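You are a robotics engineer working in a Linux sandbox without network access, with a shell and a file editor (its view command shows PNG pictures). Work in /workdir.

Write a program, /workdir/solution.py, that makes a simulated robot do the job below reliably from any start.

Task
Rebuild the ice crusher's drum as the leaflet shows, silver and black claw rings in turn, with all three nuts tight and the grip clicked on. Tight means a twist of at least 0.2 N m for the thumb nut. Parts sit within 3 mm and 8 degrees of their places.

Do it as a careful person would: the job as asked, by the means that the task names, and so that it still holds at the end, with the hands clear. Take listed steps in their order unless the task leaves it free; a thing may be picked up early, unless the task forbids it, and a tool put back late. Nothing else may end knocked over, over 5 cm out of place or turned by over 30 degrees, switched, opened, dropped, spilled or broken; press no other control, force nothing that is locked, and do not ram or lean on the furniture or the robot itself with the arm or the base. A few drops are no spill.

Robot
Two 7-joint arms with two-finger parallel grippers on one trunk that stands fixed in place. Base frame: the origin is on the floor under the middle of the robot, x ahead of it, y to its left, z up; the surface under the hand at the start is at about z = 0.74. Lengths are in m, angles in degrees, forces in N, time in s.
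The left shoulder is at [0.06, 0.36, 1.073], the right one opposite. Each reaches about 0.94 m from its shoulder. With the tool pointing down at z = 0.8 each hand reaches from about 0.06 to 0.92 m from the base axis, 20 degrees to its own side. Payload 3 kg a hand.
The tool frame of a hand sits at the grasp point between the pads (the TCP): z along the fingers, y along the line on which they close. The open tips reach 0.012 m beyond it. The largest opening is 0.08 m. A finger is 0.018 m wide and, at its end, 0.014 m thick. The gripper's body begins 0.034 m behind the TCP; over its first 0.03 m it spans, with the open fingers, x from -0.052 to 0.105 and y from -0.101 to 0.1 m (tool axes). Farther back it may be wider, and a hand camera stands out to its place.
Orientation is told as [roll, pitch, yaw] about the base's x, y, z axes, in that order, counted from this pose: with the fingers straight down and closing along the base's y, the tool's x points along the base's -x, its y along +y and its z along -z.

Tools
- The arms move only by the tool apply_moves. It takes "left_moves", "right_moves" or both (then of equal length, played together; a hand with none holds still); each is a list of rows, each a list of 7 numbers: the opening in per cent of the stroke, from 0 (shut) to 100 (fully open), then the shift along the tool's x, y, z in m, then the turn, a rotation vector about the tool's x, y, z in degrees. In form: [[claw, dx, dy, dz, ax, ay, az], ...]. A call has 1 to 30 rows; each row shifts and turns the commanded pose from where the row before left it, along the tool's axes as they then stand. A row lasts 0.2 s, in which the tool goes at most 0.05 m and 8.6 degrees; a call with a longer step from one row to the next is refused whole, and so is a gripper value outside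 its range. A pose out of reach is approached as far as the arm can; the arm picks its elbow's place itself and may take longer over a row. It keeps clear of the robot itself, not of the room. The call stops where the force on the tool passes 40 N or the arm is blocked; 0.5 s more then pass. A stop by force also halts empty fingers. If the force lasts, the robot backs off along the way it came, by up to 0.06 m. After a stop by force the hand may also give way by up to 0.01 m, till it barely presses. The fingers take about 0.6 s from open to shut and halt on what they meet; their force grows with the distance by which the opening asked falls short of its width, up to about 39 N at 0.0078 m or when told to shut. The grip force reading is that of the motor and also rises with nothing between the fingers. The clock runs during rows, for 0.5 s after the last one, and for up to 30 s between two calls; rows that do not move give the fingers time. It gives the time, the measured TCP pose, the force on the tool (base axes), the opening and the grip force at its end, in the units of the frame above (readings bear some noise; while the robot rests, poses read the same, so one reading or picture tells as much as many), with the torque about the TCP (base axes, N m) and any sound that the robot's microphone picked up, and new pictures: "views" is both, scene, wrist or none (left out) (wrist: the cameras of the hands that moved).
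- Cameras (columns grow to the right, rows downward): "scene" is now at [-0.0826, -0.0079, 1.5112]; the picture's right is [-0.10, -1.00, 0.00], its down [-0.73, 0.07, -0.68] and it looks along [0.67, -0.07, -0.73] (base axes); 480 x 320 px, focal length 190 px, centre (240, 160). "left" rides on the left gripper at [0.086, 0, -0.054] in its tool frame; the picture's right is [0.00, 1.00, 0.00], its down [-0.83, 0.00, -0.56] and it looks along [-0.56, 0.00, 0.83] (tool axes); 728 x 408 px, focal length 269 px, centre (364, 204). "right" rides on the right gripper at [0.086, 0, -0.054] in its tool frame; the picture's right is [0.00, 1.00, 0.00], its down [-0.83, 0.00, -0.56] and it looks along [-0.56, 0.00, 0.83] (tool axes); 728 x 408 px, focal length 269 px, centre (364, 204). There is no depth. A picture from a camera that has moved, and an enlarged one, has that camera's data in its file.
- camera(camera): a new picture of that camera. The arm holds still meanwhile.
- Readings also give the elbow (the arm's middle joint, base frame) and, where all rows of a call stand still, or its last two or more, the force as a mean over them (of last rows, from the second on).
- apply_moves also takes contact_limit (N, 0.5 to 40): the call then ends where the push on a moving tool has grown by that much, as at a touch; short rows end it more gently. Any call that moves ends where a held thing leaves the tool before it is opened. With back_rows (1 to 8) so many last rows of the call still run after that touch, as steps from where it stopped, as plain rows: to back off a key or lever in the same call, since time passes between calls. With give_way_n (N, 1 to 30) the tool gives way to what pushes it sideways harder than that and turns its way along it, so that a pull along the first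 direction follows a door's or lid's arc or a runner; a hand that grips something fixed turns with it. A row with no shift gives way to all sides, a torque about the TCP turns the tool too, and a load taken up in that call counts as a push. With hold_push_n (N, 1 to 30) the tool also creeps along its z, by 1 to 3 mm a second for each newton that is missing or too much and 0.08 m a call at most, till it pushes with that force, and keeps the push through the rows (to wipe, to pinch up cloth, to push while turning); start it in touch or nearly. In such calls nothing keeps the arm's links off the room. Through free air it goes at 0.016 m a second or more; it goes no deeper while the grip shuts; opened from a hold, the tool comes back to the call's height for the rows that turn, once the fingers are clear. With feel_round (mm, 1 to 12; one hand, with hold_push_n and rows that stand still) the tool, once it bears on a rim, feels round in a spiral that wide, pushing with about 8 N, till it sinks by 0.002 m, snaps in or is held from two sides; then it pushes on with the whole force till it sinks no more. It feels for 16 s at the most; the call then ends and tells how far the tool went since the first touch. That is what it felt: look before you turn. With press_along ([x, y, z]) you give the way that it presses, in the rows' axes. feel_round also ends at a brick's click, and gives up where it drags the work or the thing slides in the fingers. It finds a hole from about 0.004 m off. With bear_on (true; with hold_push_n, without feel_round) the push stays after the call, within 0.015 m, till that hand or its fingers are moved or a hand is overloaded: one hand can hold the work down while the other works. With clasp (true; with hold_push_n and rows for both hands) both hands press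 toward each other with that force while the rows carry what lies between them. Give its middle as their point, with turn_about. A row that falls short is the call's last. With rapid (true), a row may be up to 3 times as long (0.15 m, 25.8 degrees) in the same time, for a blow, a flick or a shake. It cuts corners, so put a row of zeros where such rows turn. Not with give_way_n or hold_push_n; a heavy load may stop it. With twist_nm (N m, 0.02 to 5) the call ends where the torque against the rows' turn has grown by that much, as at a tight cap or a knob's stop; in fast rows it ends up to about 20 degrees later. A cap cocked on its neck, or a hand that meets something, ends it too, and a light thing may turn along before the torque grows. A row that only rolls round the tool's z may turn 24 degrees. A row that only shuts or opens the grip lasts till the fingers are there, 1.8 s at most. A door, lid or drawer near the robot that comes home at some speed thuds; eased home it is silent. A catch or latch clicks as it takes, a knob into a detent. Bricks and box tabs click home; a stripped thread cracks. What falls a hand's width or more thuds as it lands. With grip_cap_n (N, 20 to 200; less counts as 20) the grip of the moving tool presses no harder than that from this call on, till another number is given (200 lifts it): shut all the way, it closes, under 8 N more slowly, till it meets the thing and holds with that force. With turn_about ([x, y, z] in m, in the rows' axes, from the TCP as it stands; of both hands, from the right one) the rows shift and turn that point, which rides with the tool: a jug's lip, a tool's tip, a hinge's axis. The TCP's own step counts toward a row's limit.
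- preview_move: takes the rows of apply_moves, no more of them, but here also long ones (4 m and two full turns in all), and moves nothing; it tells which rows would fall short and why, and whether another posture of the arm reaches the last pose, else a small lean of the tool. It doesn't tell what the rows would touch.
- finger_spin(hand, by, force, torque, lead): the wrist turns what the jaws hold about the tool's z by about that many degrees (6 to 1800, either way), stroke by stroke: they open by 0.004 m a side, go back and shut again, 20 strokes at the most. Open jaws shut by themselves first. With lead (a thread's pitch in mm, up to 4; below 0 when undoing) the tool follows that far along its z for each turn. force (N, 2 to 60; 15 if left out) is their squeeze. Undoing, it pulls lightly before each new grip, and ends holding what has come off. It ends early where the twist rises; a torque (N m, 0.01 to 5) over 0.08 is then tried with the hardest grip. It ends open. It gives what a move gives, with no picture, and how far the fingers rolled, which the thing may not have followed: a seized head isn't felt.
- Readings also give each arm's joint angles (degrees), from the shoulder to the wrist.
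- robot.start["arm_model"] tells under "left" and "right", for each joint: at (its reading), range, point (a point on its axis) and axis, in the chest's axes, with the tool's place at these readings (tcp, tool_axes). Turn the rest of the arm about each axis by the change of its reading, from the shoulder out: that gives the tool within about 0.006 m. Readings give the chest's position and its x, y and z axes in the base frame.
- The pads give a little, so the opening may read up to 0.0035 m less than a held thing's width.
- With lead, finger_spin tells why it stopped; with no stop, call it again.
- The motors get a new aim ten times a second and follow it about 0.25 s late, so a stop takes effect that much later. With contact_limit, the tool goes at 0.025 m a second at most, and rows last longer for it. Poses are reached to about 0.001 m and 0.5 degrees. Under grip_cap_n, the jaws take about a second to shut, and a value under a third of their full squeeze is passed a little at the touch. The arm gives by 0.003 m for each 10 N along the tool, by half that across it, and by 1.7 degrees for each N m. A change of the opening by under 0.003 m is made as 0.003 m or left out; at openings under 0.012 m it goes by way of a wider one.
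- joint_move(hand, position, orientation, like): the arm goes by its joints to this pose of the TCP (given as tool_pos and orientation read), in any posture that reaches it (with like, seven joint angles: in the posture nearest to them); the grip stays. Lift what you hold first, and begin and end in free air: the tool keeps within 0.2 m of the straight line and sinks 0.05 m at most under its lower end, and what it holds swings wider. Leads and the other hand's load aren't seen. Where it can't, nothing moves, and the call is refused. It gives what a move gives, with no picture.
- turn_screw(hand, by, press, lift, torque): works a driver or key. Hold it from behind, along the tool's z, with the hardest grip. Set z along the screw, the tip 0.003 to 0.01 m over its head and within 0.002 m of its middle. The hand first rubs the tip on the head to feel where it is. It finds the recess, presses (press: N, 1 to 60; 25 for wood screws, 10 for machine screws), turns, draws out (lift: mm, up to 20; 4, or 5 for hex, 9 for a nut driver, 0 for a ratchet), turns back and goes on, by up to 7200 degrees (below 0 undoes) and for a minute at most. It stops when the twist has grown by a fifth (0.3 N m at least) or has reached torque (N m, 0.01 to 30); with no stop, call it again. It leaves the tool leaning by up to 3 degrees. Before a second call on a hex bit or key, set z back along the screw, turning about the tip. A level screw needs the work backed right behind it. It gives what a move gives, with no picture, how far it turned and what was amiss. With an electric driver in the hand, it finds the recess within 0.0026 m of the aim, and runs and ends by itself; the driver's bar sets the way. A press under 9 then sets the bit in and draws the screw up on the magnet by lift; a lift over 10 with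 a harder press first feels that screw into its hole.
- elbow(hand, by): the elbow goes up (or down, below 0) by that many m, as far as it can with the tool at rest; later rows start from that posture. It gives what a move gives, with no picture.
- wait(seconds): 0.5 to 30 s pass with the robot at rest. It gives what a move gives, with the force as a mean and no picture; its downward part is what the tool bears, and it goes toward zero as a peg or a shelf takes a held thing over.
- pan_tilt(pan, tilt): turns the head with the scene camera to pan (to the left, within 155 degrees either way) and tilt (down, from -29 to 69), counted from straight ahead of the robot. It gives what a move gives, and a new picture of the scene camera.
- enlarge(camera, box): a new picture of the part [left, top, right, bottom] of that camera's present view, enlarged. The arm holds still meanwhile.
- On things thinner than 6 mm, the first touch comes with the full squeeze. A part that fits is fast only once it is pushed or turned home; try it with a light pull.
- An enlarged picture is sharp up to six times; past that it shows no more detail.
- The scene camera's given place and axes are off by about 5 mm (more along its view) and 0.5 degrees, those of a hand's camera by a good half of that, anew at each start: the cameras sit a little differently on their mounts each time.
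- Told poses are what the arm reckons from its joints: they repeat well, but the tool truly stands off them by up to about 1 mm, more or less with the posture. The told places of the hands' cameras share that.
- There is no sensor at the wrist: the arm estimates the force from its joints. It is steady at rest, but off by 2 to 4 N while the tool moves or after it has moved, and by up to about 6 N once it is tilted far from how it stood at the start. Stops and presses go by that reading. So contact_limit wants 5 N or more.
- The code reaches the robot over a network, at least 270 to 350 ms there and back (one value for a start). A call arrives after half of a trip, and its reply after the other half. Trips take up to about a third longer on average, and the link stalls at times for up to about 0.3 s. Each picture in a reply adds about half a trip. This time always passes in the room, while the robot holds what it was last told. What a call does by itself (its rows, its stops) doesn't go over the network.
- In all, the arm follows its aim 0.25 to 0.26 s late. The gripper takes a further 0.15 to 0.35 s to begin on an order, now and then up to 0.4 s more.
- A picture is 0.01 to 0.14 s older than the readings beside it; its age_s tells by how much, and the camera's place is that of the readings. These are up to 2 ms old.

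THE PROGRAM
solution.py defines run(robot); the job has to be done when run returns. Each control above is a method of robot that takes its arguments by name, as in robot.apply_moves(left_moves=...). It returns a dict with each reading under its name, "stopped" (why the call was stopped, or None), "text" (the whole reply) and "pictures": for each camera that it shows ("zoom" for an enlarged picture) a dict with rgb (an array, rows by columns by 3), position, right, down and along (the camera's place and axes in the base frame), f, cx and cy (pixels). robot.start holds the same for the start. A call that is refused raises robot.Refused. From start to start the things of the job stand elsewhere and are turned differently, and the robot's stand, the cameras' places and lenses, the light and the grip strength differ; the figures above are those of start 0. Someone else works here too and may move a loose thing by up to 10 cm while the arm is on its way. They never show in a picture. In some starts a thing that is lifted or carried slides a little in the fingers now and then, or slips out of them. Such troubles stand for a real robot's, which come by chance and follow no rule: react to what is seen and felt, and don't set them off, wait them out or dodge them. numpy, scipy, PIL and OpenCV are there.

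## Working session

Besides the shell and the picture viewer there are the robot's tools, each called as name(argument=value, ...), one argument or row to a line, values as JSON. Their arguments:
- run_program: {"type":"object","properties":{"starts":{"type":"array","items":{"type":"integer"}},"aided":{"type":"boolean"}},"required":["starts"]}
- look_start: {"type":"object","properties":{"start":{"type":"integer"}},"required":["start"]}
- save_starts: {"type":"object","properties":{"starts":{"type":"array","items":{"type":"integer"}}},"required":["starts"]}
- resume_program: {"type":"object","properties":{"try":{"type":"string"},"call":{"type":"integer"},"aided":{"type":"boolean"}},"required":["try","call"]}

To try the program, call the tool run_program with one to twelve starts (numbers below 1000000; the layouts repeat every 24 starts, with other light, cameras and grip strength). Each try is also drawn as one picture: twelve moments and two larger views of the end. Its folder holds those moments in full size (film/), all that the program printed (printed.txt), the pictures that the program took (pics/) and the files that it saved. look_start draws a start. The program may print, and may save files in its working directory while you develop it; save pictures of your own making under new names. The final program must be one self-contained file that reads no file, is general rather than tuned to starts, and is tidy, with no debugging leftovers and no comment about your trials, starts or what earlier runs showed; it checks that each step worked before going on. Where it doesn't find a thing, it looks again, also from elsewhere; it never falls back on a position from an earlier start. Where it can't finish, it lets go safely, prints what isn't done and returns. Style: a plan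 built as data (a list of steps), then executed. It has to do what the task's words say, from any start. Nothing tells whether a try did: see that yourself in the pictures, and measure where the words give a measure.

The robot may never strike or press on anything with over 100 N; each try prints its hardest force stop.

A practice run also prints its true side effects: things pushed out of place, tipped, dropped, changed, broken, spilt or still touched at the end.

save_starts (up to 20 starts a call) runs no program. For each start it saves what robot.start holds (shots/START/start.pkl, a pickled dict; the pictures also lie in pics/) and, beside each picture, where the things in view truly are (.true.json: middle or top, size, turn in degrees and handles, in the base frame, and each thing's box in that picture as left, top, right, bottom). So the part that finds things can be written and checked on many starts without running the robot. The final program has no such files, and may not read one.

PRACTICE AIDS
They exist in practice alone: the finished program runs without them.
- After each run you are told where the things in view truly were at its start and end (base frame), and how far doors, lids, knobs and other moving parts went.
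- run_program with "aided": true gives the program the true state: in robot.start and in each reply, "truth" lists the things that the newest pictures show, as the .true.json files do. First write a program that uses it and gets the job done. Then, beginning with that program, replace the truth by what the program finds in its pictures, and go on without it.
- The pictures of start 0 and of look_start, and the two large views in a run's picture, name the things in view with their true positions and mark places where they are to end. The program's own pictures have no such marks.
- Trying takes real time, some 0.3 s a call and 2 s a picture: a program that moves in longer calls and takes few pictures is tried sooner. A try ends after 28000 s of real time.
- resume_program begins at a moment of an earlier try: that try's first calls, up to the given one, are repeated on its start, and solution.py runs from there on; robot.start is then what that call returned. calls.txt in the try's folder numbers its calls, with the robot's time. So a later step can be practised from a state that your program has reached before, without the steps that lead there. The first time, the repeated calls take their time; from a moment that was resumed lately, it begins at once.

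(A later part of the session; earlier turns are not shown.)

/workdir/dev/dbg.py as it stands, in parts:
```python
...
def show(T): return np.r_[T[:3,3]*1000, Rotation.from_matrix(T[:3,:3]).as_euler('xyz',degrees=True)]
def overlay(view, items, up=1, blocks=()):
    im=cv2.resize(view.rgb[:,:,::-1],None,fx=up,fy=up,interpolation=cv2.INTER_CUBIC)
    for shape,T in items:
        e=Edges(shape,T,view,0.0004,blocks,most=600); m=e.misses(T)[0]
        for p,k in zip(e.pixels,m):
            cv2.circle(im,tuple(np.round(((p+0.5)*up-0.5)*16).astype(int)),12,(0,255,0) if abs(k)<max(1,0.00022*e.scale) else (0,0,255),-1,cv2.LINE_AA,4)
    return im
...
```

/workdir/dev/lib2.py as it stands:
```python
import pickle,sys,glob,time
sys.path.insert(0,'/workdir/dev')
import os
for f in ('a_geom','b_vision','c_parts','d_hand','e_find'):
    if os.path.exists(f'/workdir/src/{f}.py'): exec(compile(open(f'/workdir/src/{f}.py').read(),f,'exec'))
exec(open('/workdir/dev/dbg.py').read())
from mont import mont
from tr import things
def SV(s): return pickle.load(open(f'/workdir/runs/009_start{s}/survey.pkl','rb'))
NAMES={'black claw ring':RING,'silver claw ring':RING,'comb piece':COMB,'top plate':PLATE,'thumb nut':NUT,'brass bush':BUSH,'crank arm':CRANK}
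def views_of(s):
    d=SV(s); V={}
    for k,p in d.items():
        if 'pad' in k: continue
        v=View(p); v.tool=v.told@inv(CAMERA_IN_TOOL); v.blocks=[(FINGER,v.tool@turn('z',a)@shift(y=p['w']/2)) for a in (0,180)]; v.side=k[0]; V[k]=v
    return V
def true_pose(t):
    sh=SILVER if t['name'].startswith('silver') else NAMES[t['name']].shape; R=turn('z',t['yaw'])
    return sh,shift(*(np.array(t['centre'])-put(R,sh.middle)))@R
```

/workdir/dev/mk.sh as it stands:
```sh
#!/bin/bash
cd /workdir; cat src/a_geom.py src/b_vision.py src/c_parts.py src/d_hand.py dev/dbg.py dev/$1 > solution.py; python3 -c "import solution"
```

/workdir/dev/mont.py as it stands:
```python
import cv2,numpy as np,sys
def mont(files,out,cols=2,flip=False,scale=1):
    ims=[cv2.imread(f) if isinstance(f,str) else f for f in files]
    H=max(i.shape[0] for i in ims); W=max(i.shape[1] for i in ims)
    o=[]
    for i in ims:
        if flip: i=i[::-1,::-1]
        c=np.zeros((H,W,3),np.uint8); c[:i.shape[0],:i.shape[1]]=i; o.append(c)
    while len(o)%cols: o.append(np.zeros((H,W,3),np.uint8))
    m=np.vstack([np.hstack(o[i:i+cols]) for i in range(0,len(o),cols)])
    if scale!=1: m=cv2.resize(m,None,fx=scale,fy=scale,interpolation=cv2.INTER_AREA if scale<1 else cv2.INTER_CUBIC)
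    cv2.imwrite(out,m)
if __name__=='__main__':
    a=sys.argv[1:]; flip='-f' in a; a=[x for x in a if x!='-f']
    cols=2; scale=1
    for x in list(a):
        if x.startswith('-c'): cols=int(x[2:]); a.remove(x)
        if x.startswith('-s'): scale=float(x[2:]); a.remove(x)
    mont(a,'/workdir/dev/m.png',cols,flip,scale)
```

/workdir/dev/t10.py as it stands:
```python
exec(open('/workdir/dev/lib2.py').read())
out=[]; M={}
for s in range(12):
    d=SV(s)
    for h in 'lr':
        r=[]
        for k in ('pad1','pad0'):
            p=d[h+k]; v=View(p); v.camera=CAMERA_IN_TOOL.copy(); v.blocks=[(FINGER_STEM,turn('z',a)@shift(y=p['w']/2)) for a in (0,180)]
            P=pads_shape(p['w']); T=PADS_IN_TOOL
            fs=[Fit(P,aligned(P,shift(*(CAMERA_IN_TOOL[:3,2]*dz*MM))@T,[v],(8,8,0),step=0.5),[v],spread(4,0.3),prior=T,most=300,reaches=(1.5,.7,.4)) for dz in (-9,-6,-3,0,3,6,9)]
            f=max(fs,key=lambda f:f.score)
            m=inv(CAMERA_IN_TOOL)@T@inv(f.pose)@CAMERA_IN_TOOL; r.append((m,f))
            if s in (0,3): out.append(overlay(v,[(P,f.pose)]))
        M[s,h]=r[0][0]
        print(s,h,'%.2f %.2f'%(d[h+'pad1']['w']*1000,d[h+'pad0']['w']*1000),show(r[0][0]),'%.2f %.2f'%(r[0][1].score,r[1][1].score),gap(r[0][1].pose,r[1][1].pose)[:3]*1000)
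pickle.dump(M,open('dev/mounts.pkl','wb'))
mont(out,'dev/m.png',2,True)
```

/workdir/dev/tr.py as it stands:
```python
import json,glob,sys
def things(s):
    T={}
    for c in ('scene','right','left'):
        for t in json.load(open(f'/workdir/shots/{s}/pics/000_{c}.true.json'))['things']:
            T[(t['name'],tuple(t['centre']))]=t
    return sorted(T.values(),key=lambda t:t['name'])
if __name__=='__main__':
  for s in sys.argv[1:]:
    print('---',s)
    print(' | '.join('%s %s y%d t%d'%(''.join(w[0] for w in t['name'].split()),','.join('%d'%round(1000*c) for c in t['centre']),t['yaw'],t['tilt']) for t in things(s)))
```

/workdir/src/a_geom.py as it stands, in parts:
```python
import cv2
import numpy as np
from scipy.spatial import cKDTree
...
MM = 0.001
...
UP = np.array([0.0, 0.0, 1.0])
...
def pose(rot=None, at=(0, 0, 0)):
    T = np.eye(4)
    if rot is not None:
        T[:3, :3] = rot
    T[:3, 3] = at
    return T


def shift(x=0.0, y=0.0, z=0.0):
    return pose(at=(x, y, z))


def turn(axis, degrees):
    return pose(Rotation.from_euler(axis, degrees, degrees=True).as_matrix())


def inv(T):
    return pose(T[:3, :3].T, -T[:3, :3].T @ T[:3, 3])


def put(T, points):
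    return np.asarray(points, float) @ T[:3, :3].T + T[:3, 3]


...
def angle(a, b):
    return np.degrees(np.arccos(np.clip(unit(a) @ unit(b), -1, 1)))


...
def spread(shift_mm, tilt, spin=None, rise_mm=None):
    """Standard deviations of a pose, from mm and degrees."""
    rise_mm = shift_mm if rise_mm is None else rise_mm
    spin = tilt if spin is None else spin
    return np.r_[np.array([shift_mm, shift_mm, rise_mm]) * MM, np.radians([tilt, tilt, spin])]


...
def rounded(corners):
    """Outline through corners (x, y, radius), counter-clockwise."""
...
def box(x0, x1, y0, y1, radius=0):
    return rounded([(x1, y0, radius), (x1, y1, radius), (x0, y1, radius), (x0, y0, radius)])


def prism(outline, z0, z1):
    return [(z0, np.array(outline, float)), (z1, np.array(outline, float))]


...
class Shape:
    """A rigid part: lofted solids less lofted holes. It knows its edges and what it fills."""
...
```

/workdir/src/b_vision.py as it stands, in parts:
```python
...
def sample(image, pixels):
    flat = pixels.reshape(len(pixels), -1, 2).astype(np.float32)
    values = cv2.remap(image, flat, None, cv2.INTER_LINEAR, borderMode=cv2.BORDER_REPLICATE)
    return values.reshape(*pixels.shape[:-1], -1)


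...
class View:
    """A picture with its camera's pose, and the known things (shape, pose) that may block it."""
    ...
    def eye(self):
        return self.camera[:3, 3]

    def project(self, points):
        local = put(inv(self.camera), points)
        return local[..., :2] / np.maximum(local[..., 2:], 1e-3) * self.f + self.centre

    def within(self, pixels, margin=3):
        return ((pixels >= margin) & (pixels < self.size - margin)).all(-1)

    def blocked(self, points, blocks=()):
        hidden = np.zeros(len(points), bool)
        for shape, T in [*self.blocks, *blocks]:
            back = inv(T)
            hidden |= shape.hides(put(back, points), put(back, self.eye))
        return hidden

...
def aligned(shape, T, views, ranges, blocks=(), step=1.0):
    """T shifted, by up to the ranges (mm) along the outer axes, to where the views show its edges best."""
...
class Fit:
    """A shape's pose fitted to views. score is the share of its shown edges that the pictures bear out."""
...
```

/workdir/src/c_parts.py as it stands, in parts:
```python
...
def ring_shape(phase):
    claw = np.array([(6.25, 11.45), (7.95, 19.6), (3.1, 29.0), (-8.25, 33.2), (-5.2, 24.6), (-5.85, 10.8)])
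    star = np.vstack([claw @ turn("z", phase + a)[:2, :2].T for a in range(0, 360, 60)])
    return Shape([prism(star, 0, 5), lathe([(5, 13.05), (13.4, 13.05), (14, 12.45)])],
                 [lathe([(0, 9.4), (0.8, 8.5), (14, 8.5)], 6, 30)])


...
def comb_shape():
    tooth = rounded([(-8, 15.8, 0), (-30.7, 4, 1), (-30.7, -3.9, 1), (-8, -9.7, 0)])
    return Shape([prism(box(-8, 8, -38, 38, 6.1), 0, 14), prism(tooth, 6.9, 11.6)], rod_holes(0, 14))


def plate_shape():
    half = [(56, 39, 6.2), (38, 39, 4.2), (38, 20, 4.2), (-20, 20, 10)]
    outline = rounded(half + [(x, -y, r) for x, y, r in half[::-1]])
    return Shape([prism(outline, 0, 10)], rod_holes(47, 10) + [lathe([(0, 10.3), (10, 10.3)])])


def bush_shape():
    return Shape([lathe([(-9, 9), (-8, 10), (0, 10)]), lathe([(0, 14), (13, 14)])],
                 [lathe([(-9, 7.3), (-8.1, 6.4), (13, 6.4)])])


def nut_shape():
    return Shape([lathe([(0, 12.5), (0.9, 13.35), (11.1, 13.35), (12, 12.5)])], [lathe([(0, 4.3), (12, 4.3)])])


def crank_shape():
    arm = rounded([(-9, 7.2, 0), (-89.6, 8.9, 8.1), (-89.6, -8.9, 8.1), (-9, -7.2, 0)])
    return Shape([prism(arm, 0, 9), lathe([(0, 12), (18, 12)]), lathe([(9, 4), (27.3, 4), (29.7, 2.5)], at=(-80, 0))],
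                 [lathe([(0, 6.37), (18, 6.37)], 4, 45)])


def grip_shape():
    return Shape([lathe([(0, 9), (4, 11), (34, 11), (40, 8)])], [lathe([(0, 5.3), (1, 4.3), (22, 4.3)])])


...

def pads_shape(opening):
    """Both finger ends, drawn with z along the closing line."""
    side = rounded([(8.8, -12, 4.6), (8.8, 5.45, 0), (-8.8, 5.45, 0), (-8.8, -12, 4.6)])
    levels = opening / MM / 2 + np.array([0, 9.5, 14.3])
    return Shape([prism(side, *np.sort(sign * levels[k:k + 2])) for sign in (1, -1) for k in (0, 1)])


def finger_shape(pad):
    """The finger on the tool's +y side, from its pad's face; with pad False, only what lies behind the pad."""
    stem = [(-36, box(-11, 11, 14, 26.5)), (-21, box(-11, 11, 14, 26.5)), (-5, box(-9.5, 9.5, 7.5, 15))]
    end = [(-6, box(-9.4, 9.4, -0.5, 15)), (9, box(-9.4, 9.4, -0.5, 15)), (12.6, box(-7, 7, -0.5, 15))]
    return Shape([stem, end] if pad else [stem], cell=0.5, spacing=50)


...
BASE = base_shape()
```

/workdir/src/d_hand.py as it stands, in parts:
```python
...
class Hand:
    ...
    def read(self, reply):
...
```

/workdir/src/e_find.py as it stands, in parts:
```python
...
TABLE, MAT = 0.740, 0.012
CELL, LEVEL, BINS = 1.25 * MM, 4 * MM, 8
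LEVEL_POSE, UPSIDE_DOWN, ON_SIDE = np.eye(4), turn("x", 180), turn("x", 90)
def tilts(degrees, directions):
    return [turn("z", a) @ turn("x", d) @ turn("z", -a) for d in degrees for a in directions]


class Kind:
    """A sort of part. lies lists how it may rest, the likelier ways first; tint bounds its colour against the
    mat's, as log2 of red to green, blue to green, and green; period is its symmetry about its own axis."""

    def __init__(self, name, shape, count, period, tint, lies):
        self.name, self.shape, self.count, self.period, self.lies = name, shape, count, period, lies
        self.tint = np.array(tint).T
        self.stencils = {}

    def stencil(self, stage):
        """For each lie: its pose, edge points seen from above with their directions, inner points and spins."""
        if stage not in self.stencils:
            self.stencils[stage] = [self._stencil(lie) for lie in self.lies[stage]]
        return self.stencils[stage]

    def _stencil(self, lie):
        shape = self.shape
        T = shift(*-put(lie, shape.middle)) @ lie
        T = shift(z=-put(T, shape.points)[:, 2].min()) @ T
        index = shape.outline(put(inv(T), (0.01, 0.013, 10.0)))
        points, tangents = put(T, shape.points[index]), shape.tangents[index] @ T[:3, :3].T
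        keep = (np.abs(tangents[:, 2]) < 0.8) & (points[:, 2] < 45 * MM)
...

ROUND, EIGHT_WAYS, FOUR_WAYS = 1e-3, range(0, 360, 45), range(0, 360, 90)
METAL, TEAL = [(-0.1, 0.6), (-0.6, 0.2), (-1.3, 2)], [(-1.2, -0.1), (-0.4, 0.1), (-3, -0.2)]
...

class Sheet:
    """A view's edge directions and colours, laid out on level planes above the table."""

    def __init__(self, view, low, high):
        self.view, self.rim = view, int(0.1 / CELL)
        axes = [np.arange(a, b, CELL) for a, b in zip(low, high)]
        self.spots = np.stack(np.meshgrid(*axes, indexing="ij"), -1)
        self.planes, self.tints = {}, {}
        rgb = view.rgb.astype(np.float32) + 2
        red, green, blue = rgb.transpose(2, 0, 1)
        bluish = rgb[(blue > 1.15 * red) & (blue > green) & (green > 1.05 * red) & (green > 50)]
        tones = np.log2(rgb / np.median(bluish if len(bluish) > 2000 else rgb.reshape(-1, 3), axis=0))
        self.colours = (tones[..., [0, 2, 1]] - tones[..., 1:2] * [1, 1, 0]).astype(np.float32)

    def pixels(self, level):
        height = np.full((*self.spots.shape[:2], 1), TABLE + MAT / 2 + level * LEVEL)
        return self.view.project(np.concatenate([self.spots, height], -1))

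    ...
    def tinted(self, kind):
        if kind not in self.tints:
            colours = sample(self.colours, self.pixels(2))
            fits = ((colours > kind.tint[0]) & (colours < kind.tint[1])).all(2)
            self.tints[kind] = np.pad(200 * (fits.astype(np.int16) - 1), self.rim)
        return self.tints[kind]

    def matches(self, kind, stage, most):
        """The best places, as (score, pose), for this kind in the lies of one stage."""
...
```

View /workdir/dev/m.png

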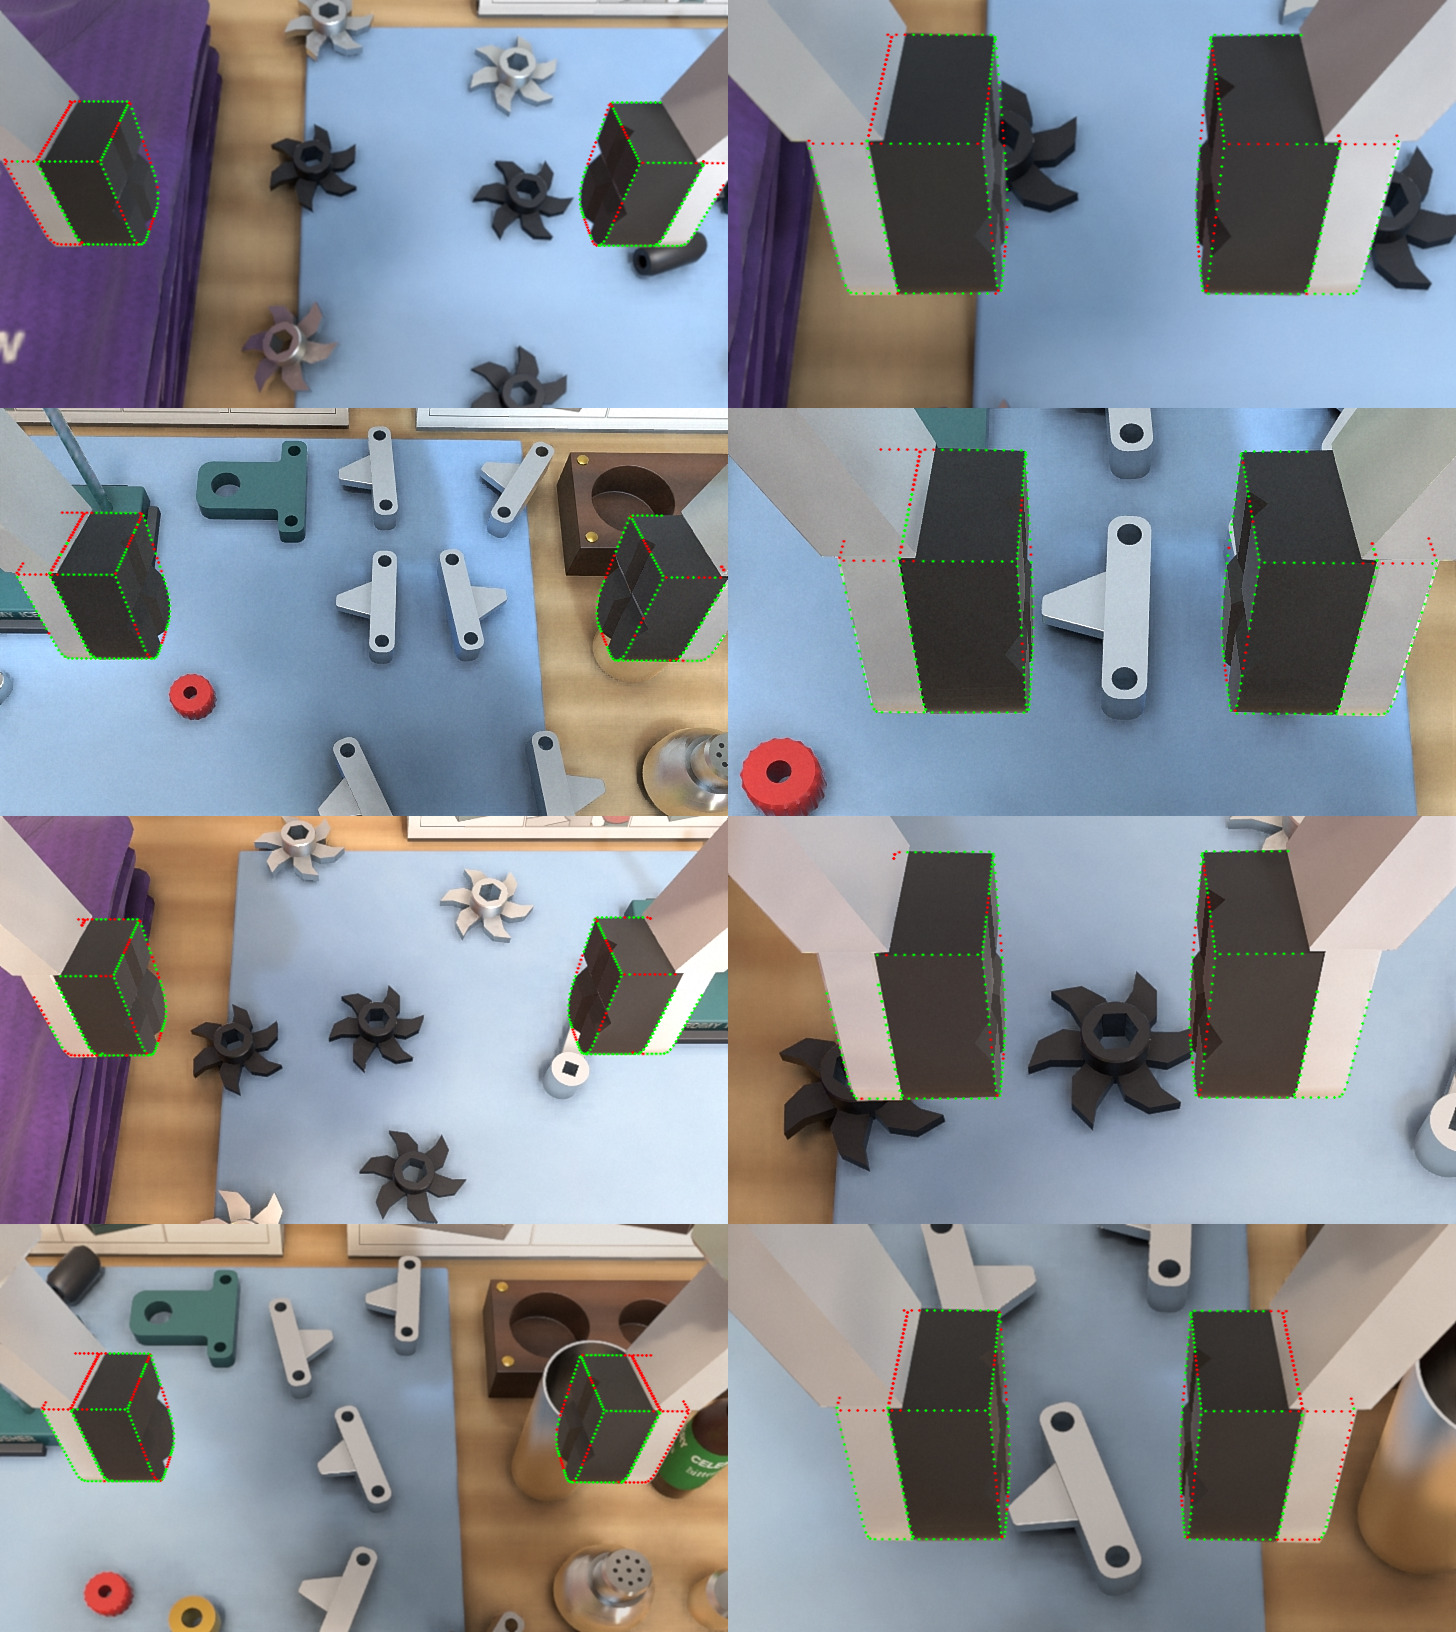

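```bash
cd /workdir && python3 - <<'E'
s=open('src/c_parts.py').read()
a=s.index("def pads_shape"); b=s.index("def finger_shape")
s=s[:a]+'''def pads_shape(opening):
    """Both finger ends, drawn with z along the closing line."""
    side = rounded([(8.8, -12, 4.6), (8.8, 5.45, 0), (-8.8, 5.45, 0), (-8.8, -12, 4.6)])
    slab = lambda outline, a, b: [prism(outline, *np.sort(sign * (opening / MM / 2 + np.array([a, b])))) for sign in (1, -1)]
    return Shape(slab(side, 0, 9.5) + slab(side, 9.5, 14.3), blank=slab(box(-10, 10, 5.2, 8), 8.5, 16))


'''+s[b:]
open('src/c_parts.py','w').write(s)
s=open('dev/t10.py').read()
s=s.replace("p=d[h+k]; v=View(p);","p=d[h+k]; p['r']=p['w']; p['w']=0.08 if k=='pad1' else 0.02; v=View(p);").replace("['w']*1000","['r']*1000").replace("(-9,-6,-3,0,3,6,9)","range(-15,16,3)")
open('dev/t10.py','w').write(s)
E
time python3 dev/t10.py
```

```text
0 l 80.00 19.80 [ 0.68 -0.37  3.04  0.07  0.07 -0.16] 0.76 0.82 [ 0.11  0.09 -0.1 ]
0 r 79.70 19.50 [ 3.96  0.91  4.45 -0.07 -0.21 -0.16] 0.80 0.84 [ 0.7   0.01 -0.62]
1 l 79.90 20.00 [-1.83  3.29  6.41  0.04 -0.11 -0.04] 0.81 0.87 [ 0.43  0.08 -0.31]
1 r 79.60 19.40 [-0.54  0.61  1.25 -0.2   0.04  0.01] 0.67 0.82 [ 0.76  0.05 -0.35]
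2 l 80.00 19.80 [-2.62  1.69  5.51  0.13  0.07 -0.28] 0.83 0.81 [ 0.75  0.05 -0.55]
2 r 80.00 19.80 [-1.68  1.63  3.31  0.07  0.15 -0.21] 0.78 0.76 [ 0.83 -0.02 -0.68]
3 l 79.80 20.20 [ 0.29 -3.11 -1.89  0.05  0.19  0.09] 0.77 0.88 [-0.98  0.02  0.58]
3 r 80.00 19.80 [ 0.64 -1.57 -7.44 -0.14 -0.21 -0.08] 0.76 0.82 [ 0.87 -0.02 -0.65]
4 l 79.60 20.30 [ 2.3  -2.39 -2.9   0.29  0.2  -0.04] 0.77 0.87 [-0.48  0.05  0.29]
4 r 80.00 20.30 [-0.53 -0.14  5.12  0.16  0.09  0.09] 0.49 0.82 [ 0.35 -0.54 -0.23]
5 l 80.00 20.30 [-0.31 -0.05  0.27  0.15  0.06 -0.26] 0.74 0.79 [-0.71  0.03  0.45]
5 r 80.00 20.70 [-4.15 -2.56  0.31 -0.21  0.05 -0.02] 0.82 0.85 [-1.08  0.02  0.73]
6 l 80.00 20.30 [-1.23 -1.93 -5.1  -0.01 -0.1  -0.08] 0.65 0.73 [-0.6   0.11  0.33]
6 r 80.00 20.30 [ 2.22  0.36  5.18  0.17 -0.05  0.11] 0.83 0.87 [-0.7   0.03  0.4 ]
7 l 79.90 20.20 [-0.18 -1.46  2.19 -0.06  0.31  0.04] 0.85 0.88 [-0.08  0.03  0.01]
7 r 79.90 20.20 [-0.7   1.24 -3.26 -0.14  0.04  0.09] 0.82 0.89 [-0.16  0.01  0.11]
8 l 80.10 19.80 [-1.92  1.61  3.96  0.16  0.28 -0.16] 0.84 0.82 [ 0.72  0.04 -0.49]
8 r 80.10 19.80 [ 0.67 -0.83 -0.26 -0.03 -0.03 -0.07] 0.83 0.78 [ 0.82  0.01 -0.5 ]
9 l 80.00 20.50 [ 2.32 -0.55 -0.85 -0.01  0.32 -0.08] 0.84 0.80 [-0.82 -0.04  0.52]
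9 r 80.00 19.90 [ 1.64  3.27  4.01  0.14  0.13 -0.17] 0.80 0.89 [ 0.23 -0.02 -0.15]
10 l 80.10 20.20 [1.96 2.2  1.77 0.   0.18 0.08] 0.78 0.89 [-0.22  0.09  0.14]
10 r 79.40 20.50 [-2.46 -0.1  -2.79  0.11 -0.24 -0.15] 0.73 0.78 [-1.21  0.09  0.82]
11 l 80.00 20.20 [-0.12 -2.4  -6.61  0.05  0.1  -0.06] 0.73 0.86 [-0.41  0.05  0.25]
11 r 80.00 20.20 [ 0.49  0.52  2.85  0.09 -0.17 -0.14] 0.83 0.91 [-0.19  0.03  0.13]
real	0m14.781s
user	0m14.880s
sys	0m0.104s
```

```bash
cd /workdir && sed -i "s/p\['w'\]=0.08 if k=='pad1' else 0.02; //; s/M\[s,h\]=r\[0\]\[0\]/M[s,h]=r[1][0]/" dev/t10.py && python3 dev/t10.py >/dev/null
sed -i "s/v=View(p); v.tool=/v=View(p,pickle.load(open('\/workdir\/dev\/mounts.pkl','rb'))[int(s),k[0]]); v.tool=/" dev/lib2.py
cat > dev/t8.py <<'E'
exec(open('/workdir/dev/lib2.py').read())
def best_views(V,T,shape,n=3):
    c=put(T,shape.middle); ok=[v for v in V if v.within(v.project(c),15) and not v.blocked(c[None])[0]]
    return sorted(ok,key=lambda v:np.linalg.norm(v.eye-c)**2/v.f)[:n]
for s in sys.argv[2:]:
    V=views_of(s); t=time.time(); tr=things(s); res={K:[] for K in KINDS}
    for k in ('lw1','rw1','lw2','rw2'):
        v=V[k]; c=v.eye; sh=Sheet(v,(c[0]-0.14,c[1]-0.3),(c[0]+0.29,c[1]+0.3))
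        for K in KINDS:
            for sc,T in sh.matches(K,0,K.count+1):
                res[K].append((sc,T,k))
    t1=time.time()-t; line='-- %s '%s
    for K in KINDS:
        line+='| '+K.name+': '; done=[]
        for sc,T,k in sorted(res[K],key=lambda x:-x[0])[:2*K.count+3]:
            if any(np.linalg.norm(put(T,K.shape.middle)-q)<0.008 for q in done): continue
            vs=best_views([v for n,v in V.items() if n[0]==k[0] and n[1] in sys.argv[1]],T,K.shape)
            if not vs: continue
            f=Fit(K.shape,aligned(K.shape,T,vs,(6,6,8),step=1.2),vs,spread(5,6,6,6),reaches=(3,2,1.2),most=150)
            c=put(f.pose,K.shape.middle); tt=[x for x in tr if NAMES[x['name']] is K and np.linalg.norm(c-x['centre'])<0.008]
            if f.score>0.6: done.append(c)
            if f.score>0.4 or tt: line+='%s%d '%('*' if tt else '',f.score*100)
    print(line,'%.1f %.1f'%(t1,time.time()-t))
E
python3 dev/t8.py w 0 1 2 3 4 5 6 7 8 9 10 11
```

```text
-- 0 | base: 43 63 | top plate: *89 | crank: *88 *88 *37 | comb: *79 *84 *83 62 *74 64 *75 *83 67 42 | ring: *62 *60 *57 *67 *61 *58 *62 *51 | nut: *90 96 93 *90 | grip: 62 46 | bush: 76 45 *57 70 73  3.3 5.7
-- 1 | base: 42 52 | top plate: *86 42 | crank: *88 *45 | comb: *81 *84 *84 *77 *85 59 65 69 70 | ring: *71 *75 *70 *70 *69 *72 *70 *72 *69 | nut: 94 *91 46 43 | grip: 64 89 | bush: *88 40 47  3.2 5.2
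-- 2 | base: 48 | top plate: *80 | crank: *77 | comb: *83 *80 *75 *78 *86 *76 60 64 *83 70 64 | ring: *69 *73 *75 *69 *70 *69 | nut: *88 86 *85 87 62 40 70 | grip: 72 | bush: *83 *83 *30 45  3.1 5.4
-- 3 | base: 57 76 41 | top plate: *78 | crank: *71 *39 | comb: *82 *73 *83 *70 *74 *82 54 61 66 55 70 50 67 *66 | ring: *69 *66 *74 *72 *72 *76 | nut: 86 78 *87 *88 62 71 72 | grip: 64 74 | bush: *87 66 64  3.2 5.3
-- 4 | base: 63 | top plate: *86 | crank: 41 | comb: *76 *77 *78 63 52 *76 *77 *75 60 60 65 | ring: *66 *65 *66 *63 *67 *61 | nut: 93 93 *94 | grip: 66 47 | bush: *90 *87 50 46 67  3.1 5.3
-- 5 | base: 47 | top plate: *89 | crank: *60 | comb: *80 *83 *76 *84 *76 *84 *74 68 69 62 56 55 66 | ring: *67 *65 *67 *67 *65 *66 | nut: *82 *86 89 75 56 42 77 | grip: 62 61 44 | bush: *78 42 40  3.2 5.4
-- 6 | base: 62 | top plate: *77 | crank: *61 | comb: *76 *78 *79 *68 *77 61 *75 56 *74 63 48 61 | ring: *62 *61 *61 *59 *64 *58 *64 | nut: 85 80 *66 | grip: 40 64 | bush: *68 43 61  3.1 5.5
-- 7 | base: 68 43 | top plate: *89 | crank: *76 *82 | comb: *90 *84 *77 69 *75 64 *75 *77 57 | ring: *71 *70 *70 *66 *68 *32 | nut: 87 *93 89 | grip: 68 49 | bush: *90 54  3.2 5.0
-- 8 | base: 71 | top plate: *81 *79 | crank: *75 *39 | comb: *84 *72 *72 *72 64 62 *68 42 *76 54 54 55 | ring: *70 *69 *71 *69 *80 *74 *46 | nut: 83 89 *82 | grip: 68 45 | bush: *81 43  3.1 5.4
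-- 9 | base: 73 69 | top plate: *84 | crank: *78 *49 | comb: *76 *79 *73 58 *79 *68 *78 66 54 60 | ring: *71 *69 *76 *85 *76 *68 | nut: 92 95 *91 *89 64 | grip: 70 42 | bush: *90 46 68 54 43  3.1 5.5
-- 10 | base: 52 | top plate: *84 | crank: *76 | comb: *77 *85 *93 *85 *77 *84 62 69 63 68 75 68 | ring: *68 *71 *66 *70 *70 *79 | nut: 85 85 *82 | grip: 68 | bush: *92 42  3.3 5.7
-- 11 | base: | top plate: *84 | crank: *75 *35 | comb: *77 *73 *91 *77 *77 *87 60 *73 69 72 | ring: *67 *66 *67 *69 *64 *66 | nut: 93 91 *82 41 72 72 | grip: 69 41 | bush: *88 *92 74  3.4 5.8
```

```bash
cd /workdir && cat > dev/t11.py <<'E'
exec(open('/workdir/dev/lib2.py').read())
def best_views(V,T,shape,n=3):
    c=put(T,shape.middle); ok=[v for v in V if v.within(v.project(c),15) and not v.blocked(c[None])[0]]
    return sorted(ok,key=lambda v:np.linalg.norm(v.eye-c)**2/v.f)[:n]
out=[]
for s in sys.argv[1:]:
    V=views_of(s); K=STAND; line=s
    for k in ('lw2','rw2'):
        v=V[k]; c=v.eye; sh=Sheet(v,(c[0]-0.14,c[1]-0.3),(c[0]+0.29,c[1]+0.3))
        sc,T=sh.matches(K,0,1)[0]; fs=[]
        for a in (0,180):
            T2=T@shift(0.00745)@turn('z',a)@shift(-0.00745); vs=[V[k],V[k[:2]+'3']]
            fs.append(Fit(K.shape,aligned(K.shape,T2,vs,(6,6,8),step=1.2),vs,spread(5,0.5,4,6),reaches=(3,2,1.2),most=300))
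        f=max(fs,key=lambda f:f.score); line+=' %d %d/%d %s'%(sc*100,fs[0].score*100,fs[1].score*100,show(f.pose)[[0,1,2,5]])
        p=v.project(put(f.pose,BASE.middle))*2; x0=int(max(p[0]-220,0)); y0=int(max(p[1]-160,0))
        out.append(overlay(v,[(BASE,f.pose)],2)[y0:y0+320,x0:x0+440])
    print(line)
mont(out[:12],'dev/m.png',4,True,0.9)
E
python3 dev/t11.py 0 1 2 5 10 11 3 4 6 7 8 9
```

```text
0 45 67/45 [710.04 -34.35 764.47 -89.67] 63 40/80 [708.63 -35.52 764.75 -89.97]
1 48 49/41 [758.94  14.75 766.53 -86.61] 61 43/68 [757.26  17.24 765.08 -89.95]
2 53 49/29 [708.63  65.34 767.43 -84.18] 38 37/65 [707.94  62.32 765.81 -90.19]
5 52 45/26 [709.57  64.6  763.84 -86.04] 38 45/59 [708.59  66.39 764.09 -89.81]
10 54 43/76 [707.16  63.54 765.08 -90.09] 42 43/71 [707.04  63.41 766.51 -90.05]
11 53 43/69 [706.71  65.55 764.86 -90.05] 41 32/56 [707.6   65.06 757.72 -90.24]
3 49 76/37 [709.36  15.57 764.59 -89.94] 51 61/24 [709.58  15.03 766.06 -90.18]
4 37 68/42 [708.89 -35.15 766.42 -90.03] 52 38/78 [708.25 -35.97 765.15 -89.86]
6 42 59/39 [710.19 -32.55 763.14 -89.95] 61 38/67 [708.34 -32.56 765.5  -89.82]
7 34 67/40 [758.24 -83.93 766.02 -89.81] 45 71/41 [759.88 -84.5  765.75 -89.92]
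8 35 77/48 [707.41 -83.97 767.04 -89.87] 59 71/41 [706.97 -83.46 765.22 -89.83]
9 35 76/48 [707.14 -79.08 768.58 -89.97] 52 75/39 [710.05 -83.8  764.6  -89.87]
```

View /workdir/dev/m.png

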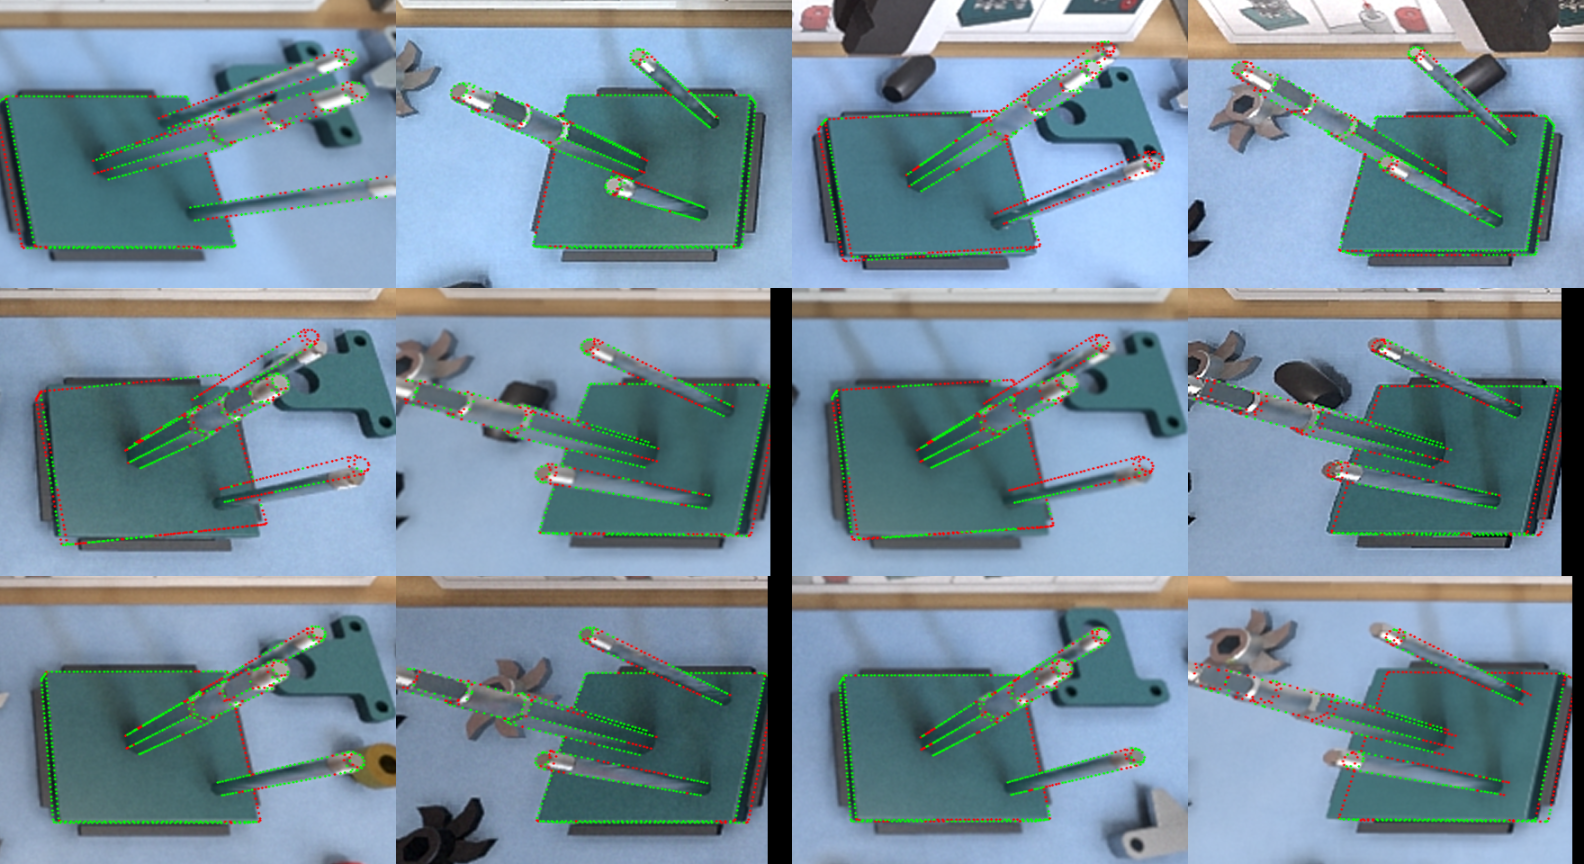

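```bash
cd /workdir
python3 - <<'E'
s=open('src/e_find.py').read()
a=s.index("class Kind:"); b=s.index("    def stencil(self")
s=s[:a]+'''class Kind:
    """A sort of part.

    period is its symmetry about its own axis, lies lists the ways it may rest with the likelier ones first,
    twins are turns that a picture may confuse with the true pose, and tint bounds its colour against the mat's,
    as log2 of red to green, blue to green, and green.
    """

    def __init__(self, name, shape, period, tint, lies, twins=()):
        self.name, self.shape, self.period, self.lies = name, shape, period, lies
        self.tint, self.twins = np.array(tint).T, [LEVEL_POSE, *twins]
        self.stencils = {}

'''+s[b:]
a=s.index("ROUND, EIGHT_WAYS"); b=s.index("class Sheet:")
s=s[:a]+'''def about(at, T):
    return shift(*at) @ T @ inv(shift(*at))


ROUND, EIGHT_WAYS = 1e-3, range(0, 360, 45)
METAL, TEAL = [(-0.1, 0.6), (-0.6, 0.2), (-1.3, 2)], [(-1.2, -0.1), (-0.4, 0.1), (-3, -0.2)]
STAND = Kind("base", BASE, 360, TEAL, [[LEVEL_POSE], [], []],
             [about(BASE.middle, turn("z", a)) for a in (-6, -3, 3, 6, 174, 177, 180, 183, 186)])
PLATE = Kind("top plate", plate_shape(), 360, TEAL, [[LEVEL_POSE], tilts([14], EIGHT_WAYS), []])
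CRANK = Kind("crank", crank_shape(), 360, METAL,
             [[LEVEL_POSE], tilts([10], (90, 270)) + tilts([22], (0, 180)), tilts([90], (0, 180))])
COMB = Kind("comb", comb_shape(), 360, METAL, [[LEVEL_POSE], tilts([18], EIGHT_WAYS), [UPSIDE_DOWN, turn("y", 90)]],
            [turn("z", 180), about((0, 0, 0.007), UPSIDE_DOWN)])
RING = Kind("ring", ring_shape(0), 60, [(-0.3, 0.9), (-0.9, 0.5), (-6, 2)],
            [[LEVEL_POSE], tilts([18], (0, 30)), [UPSIDE_DOWN] + tilts([158], (0, 30))])
NUT = Kind("nut", nut_shape(), ROUND, [(0.8, 5), (-1, 0.5), (-4, 1)], [[LEVEL_POSE], tilts([25, 45, 65], [0]), [ON_SIDE]])
BUSH = Kind("bush", bush_shape(), ROUND, [(0, 1.3), (-3, -0.15), (-2.5, 2)],
            [[LEVEL_POSE, UPSIDE_DOWN], tilts([25, 45, 135, 155], [0]), tilts([70, 90], [0])],
            [about((0, 0, 0.002), UPSIDE_DOWN)])
GRIP = Kind("grip", grip_shape(), ROUND, [(-0.4, 0.7), (-0.7, 0.4), (-7, -0.6)],
            [[ON_SIDE], tilts([68, 112], [0]), [LEVEL_POSE, UPSIDE_DOWN]], [about((0, 0, 0.02), UPSIDE_DOWN)])


'''+s[b:]
a=s.index("        rgb = view.rgb.astype(np.float32) + 2"); b=s.index("    def pixels(self")
s=s[:a]+"\n"+s[b:]
s=s.replace("sample(self.colours, self.pixels(2))","sample(self.view.colours, self.pixels(2))")
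s=s.replace('''    def __init__(self, view, low, high):
        self.view, self.rim = view, int(0.1 / CELL)
        axes = [np.arange(a, b, CELL) for a, b in zip(low, high)]
''','''    def __init__(self, view):
        self.view, self.rim = view, int(0.1 / CELL)
        axes = [view.eye[0] + np.arange(-0.16, 0.30, CELL), view.eye[1] + np.arange(-0.28, 0.28, CELL)]
''')
s+='''

class Part:
    """A part as it was seen."""

    def __init__(self, kind, T, merit=0.0):
        self.kind, self.pose, self.merit, self.shape = kind, T, merit, kind.shape
        self.colour = None

    @property
    def middle(self):
        return put(self.pose, self.shape.middle)

    def points(self):
        return put(self.pose, np.vstack([self.shape.bulk, self.shape.points[::5]]))

    def overlaps(self, other):
        if np.linalg.norm(self.middle - other.middle) > self.shape.radius + other.shape.radius:
            return False
        distances = cKDTree(other.points()[:, :2]).query(self.points()[:, :2])[0]
        return (distances < 2 * MM).mean() > 0.3


def clear_views(views, point):
    """The views that show the point, the nearest first."""
    showing = [view for view in views if view.within(view.project(point), 15) and not view.blocked(point[None])[0]]
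    return sorted(showing, key=lambda view: np.linalg.norm(view.eye - point))


def confirmed(kind, T, likeness, views):
    """The part that a match stands for, with its pose fitted to the nearest views; None if they don't bear it out."""
    shape, views = kind.shape, clear_views(views, put(T, kind.shape.middle))[:3]
    if len(views) < 2:
        return None
    doubt = spread(5, 0.5 if kind is STAND else 7, 6, 6)
    fits = [Fit(shape, aligned(shape, T @ twin, views, (6, 6, 8), step=1.2), views, doubt, (3, 2, 1.2), most=160)
            for twin in kind.twins]
    fit = max(fits, key=lambda f: f.score)
    foot = put(fit.pose, shape.points)[:, 2].min()
    if fit.score < 0.5 or not TABLE - 6 * MM < foot < TABLE + MAT + 7 * MM:
        return None
    return Part(kind, fit.pose, fit.score + likeness)


def find_parts(views, wanted, known=()):
    """Up to the wanted number of each kind, apart from the known parts. Odd lies are tried only where needed."""
    sheets, candidates, found = [Sheet(view) for view in views[1::2]], [], []
    for stage, enough in enumerate((SURE, SURE, SURE)):
        for kind, count in wanted.items():
            if sum(part.kind is kind and part.merit > enough[kind] for part in found) >= count:
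                continue
            sure = [part for part in found if part.merit > enough[part.kind]] + list(known)
            matches = [match for sheet in sheets for match in sheet.matches(kind, stage, count + 2)]
            tries = 3 * count + 3
            for likeness, T in sorted(matches, key=lambda match: -match[0]):
                if tries and not any(Part(kind, T).overlaps(other) for other in sure):
                    part, tries = confirmed(kind, T, likeness, views), tries - 1
                    if part:
                        candidates.append(part)
                        sure += [part] * int(part.merit > enough[kind])
            found = []
            for part in sorted(candidates, key=lambda p: enough[p.kind] - p.merit):
                room = sum(other.kind is part.kind for other in found) < wanted[part.kind]
                if room and not any(part.overlaps(other) for other in [*found, *known]):
                    found.append(part)
    return found


SURE = {STAND: 1.0, PLATE: 1.15, CRANK: 1.1, COMB: 1.25, RING: 0.9, NUT: 1.4, GRIP: 1.1, BUSH: 1.35}
'''
open('src/e_find.py','w').write(s)
s=open('src/b_vision.py').read()
s=s.replace('''    def project(self, points):''','''    @cached_property
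    def colours(self):
        """log2 of red to green, blue to green, and green, counted from the colour of the blue mat."""
        rgb = self.rgb.astype(np.float32) + 2
        red, green, blue = rgb.transpose(2, 0, 1)
        bluish = rgb[(blue > 1.15 * red) & (blue > green) & (green > 1.05 * red) & (green > 50)]
        tones = np.log2(rgb / np.median(bluish if len(bluish) > 2000 else rgb.reshape(-1, 3), axis=0))
        return (tones[..., [0, 2, 1]] - tones[..., 1:2] * [1, 1, 0]).astype(np.float32)

    def project(self, points):''')
open('src/b_vision.py','w').write(s)
s=open('src/a_geom.py').read()
s=s.replace("import cv2\n","from functools import cached_property\n\nimport cv2\n")
open('src/a_geom.py','w').write(s)
E
cat > dev/t12.py <<'E'
exec(open('/workdir/dev/lib2.py').read())
W={STAND:1,PLATE:1,CRANK:1,COMB:6,RING:6,NUT:3,GRIP:1,BUSH:1}; out=[]
for s in sys.argv[1:]:
    V=views_of(s); t=time.time(); tr=things(s)
    views=[V[h+k] for h in 'lr' for k in ('w0','w1','w3','w2')]
    P=find_parts(views,W); line='%s %.0fs'%(s,time.time()-t)
    for K in W:
        line+=' | '+K.name[:5]
        for p in P:
            if p.kind is not K: continue
            tt=[x for x in tr if NAMES[x['name']] is K and np.linalg.norm(p.middle-x['centre'])<0.006]; tl=angle(p.pose[:3,2],UP)
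            line+=' %s%d'%('' if tt and abs(tl-tt[0]['tilt'])<7 else '?',p.merit*100)+('t%d'%tl if tl>7 else '')
    line+=' MISSED '+str([(x['name'],x['centre'],x['tilt']) for x in tr if not any(NAMES[x['name']] is p.kind and np.linalg.norm(p.middle-x['centre'])<0.006 for p in P)])
    print(line,flush=True)
    pickle.dump([(p.kind.name,p.pose,p.merit) for p in P],open(f'dev/found{s}.pkl','wb'))
E
(python3 dev/t12.py 0 1 2 3 4 5 > /tmp/a.txt & python3 dev/t12.py 6 7 8 9 10 11 > /tmp/b.txt; wait); cat /tmp/a.txt /tmp/b.txt
```

```text
0 18s | base ?133 | top p 146 | crank 110 | comb 154 150 149 134 131 128 | ring 106 102 98 96 94 90t18 | nut 179 ?174 ?157 | grip ?113t90 | bush ?125 MISSED []
1 23s | base ?128 | top p 132 | crank 117 | comb 163 156 143 141 129 122t20 | ring 127 124 116 116 114 110 | nut ?173 160 ?142t89 | grip ?132t90 | bush 171 MISSED []
2 21s | base ?123 | top p 144 | crank 125t9 | comb 159 157t17 149 143 140 138 | ring 123 118 118 111 110 106 | nut ?156t37 154 ?149 | grip ?127t89 | bush 166 MISSED []
3 23s | base ?123 | top p 135 | crank 125 | comb 152 148 142 138 134 ?110 | ring 117 116 114 111t19 110 106 | nut ?172 158 ?150 | grip ?114t89 | bush 166 MISSED []
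4 28s | base ?127 | top p 146 | crank ?106t81 | comb 150 143 139 ?135t92 131 131 | ring 113 112 108 102 100 98 | nut ?190 174 ?172 | grip ?116t90 | bush 172 MISSED [('comb piece', [0.774, -0.331, 0.759], 0), ('crank arm', [0.513, 0.01, 0.766], 18)]
5 12s | base ?122 | top p 139 | crank 114 | comb 152 151 150 144 139 132 | ring 111 106 106 104 103 97t17 | nut ?158 154 ?133t28 | grip ?117t92 | bush 156 MISSED []
6 20s | base ?121 | top p 136 | crank 121 | comb 146 142 141 130 128 127 | ring 107 107 103 95 93 87 | nut ?184 151t49 ?146t42 | grip ?112t84 | bush 145 MISSED []
7 27s | base ?111 | top p 153 | crank 126 | comb ?165t14 157 129 126 122 119 | ring 117 116 114 108 102 89t18 | nut 168 ?166 ?162 | grip ?126t88 | bush 197 MISSED []
8 24s | base ?132 | top p 149 | crank 134 | comb ?161t8 ?147t86 142 ?136t8 133 129 | ring 128 124 118 118 113 110 | nut ?167 159 ?145 | grip ?116t90 | bush 164 MISSED [('comb piece', [0.745, -0.393, 0.759], 0)]
9 23s | base ?124 | top p 139 | crank 117 | comb 149 ?139t7 133 131 126 119 | ring 120 120 114 113 112 109 | nut ?194 ?178 154 | grip ?127t89 | bush 162 MISSED []
10 12s | base ?127 | top p 143 | crank 129 | comb ?165t8 159 152 152 146 140 | ring 118 113 111 111 109 107 | nut ?163 ?163 149 | grip ?125t90 | bush 186 MISSED []
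11 11s | base ?120 | top p 145 | crank 132 | comb 161 151 146 146 144 141 | ring 112 110 107 106 105 96 | nut ?182t10 ?170 155 | grip ?128t92 | bush 162 MISSED []
```

```bash
cd /workdir && cat > dev/t13.py <<'E'
exec(open('/workdir/dev/lib2.py').read())
KN={k.name:k for k in (STAND,PLATE,CRANK,COMB,RING,NUT,GRIP,BUSH)}; out=[]
for a in sys.argv[1:]:
    s,k=a.split(':'); V=views_of(s); P=pickle.load(open(f'dev/found{s}.pkl','rb'))
    out.append(overlay(V[k],[(KN[n].shape,T) for n,T,m in P if n!='base'],2)[:620,300:1200])
mont(out,'dev/m.png',2,True,0.85)
E
python3 dev/t13.py 4:rw2 4:rw1 8:rw2 0:rw1 3:rw1 2:rw1
```

```text
(no output)
```

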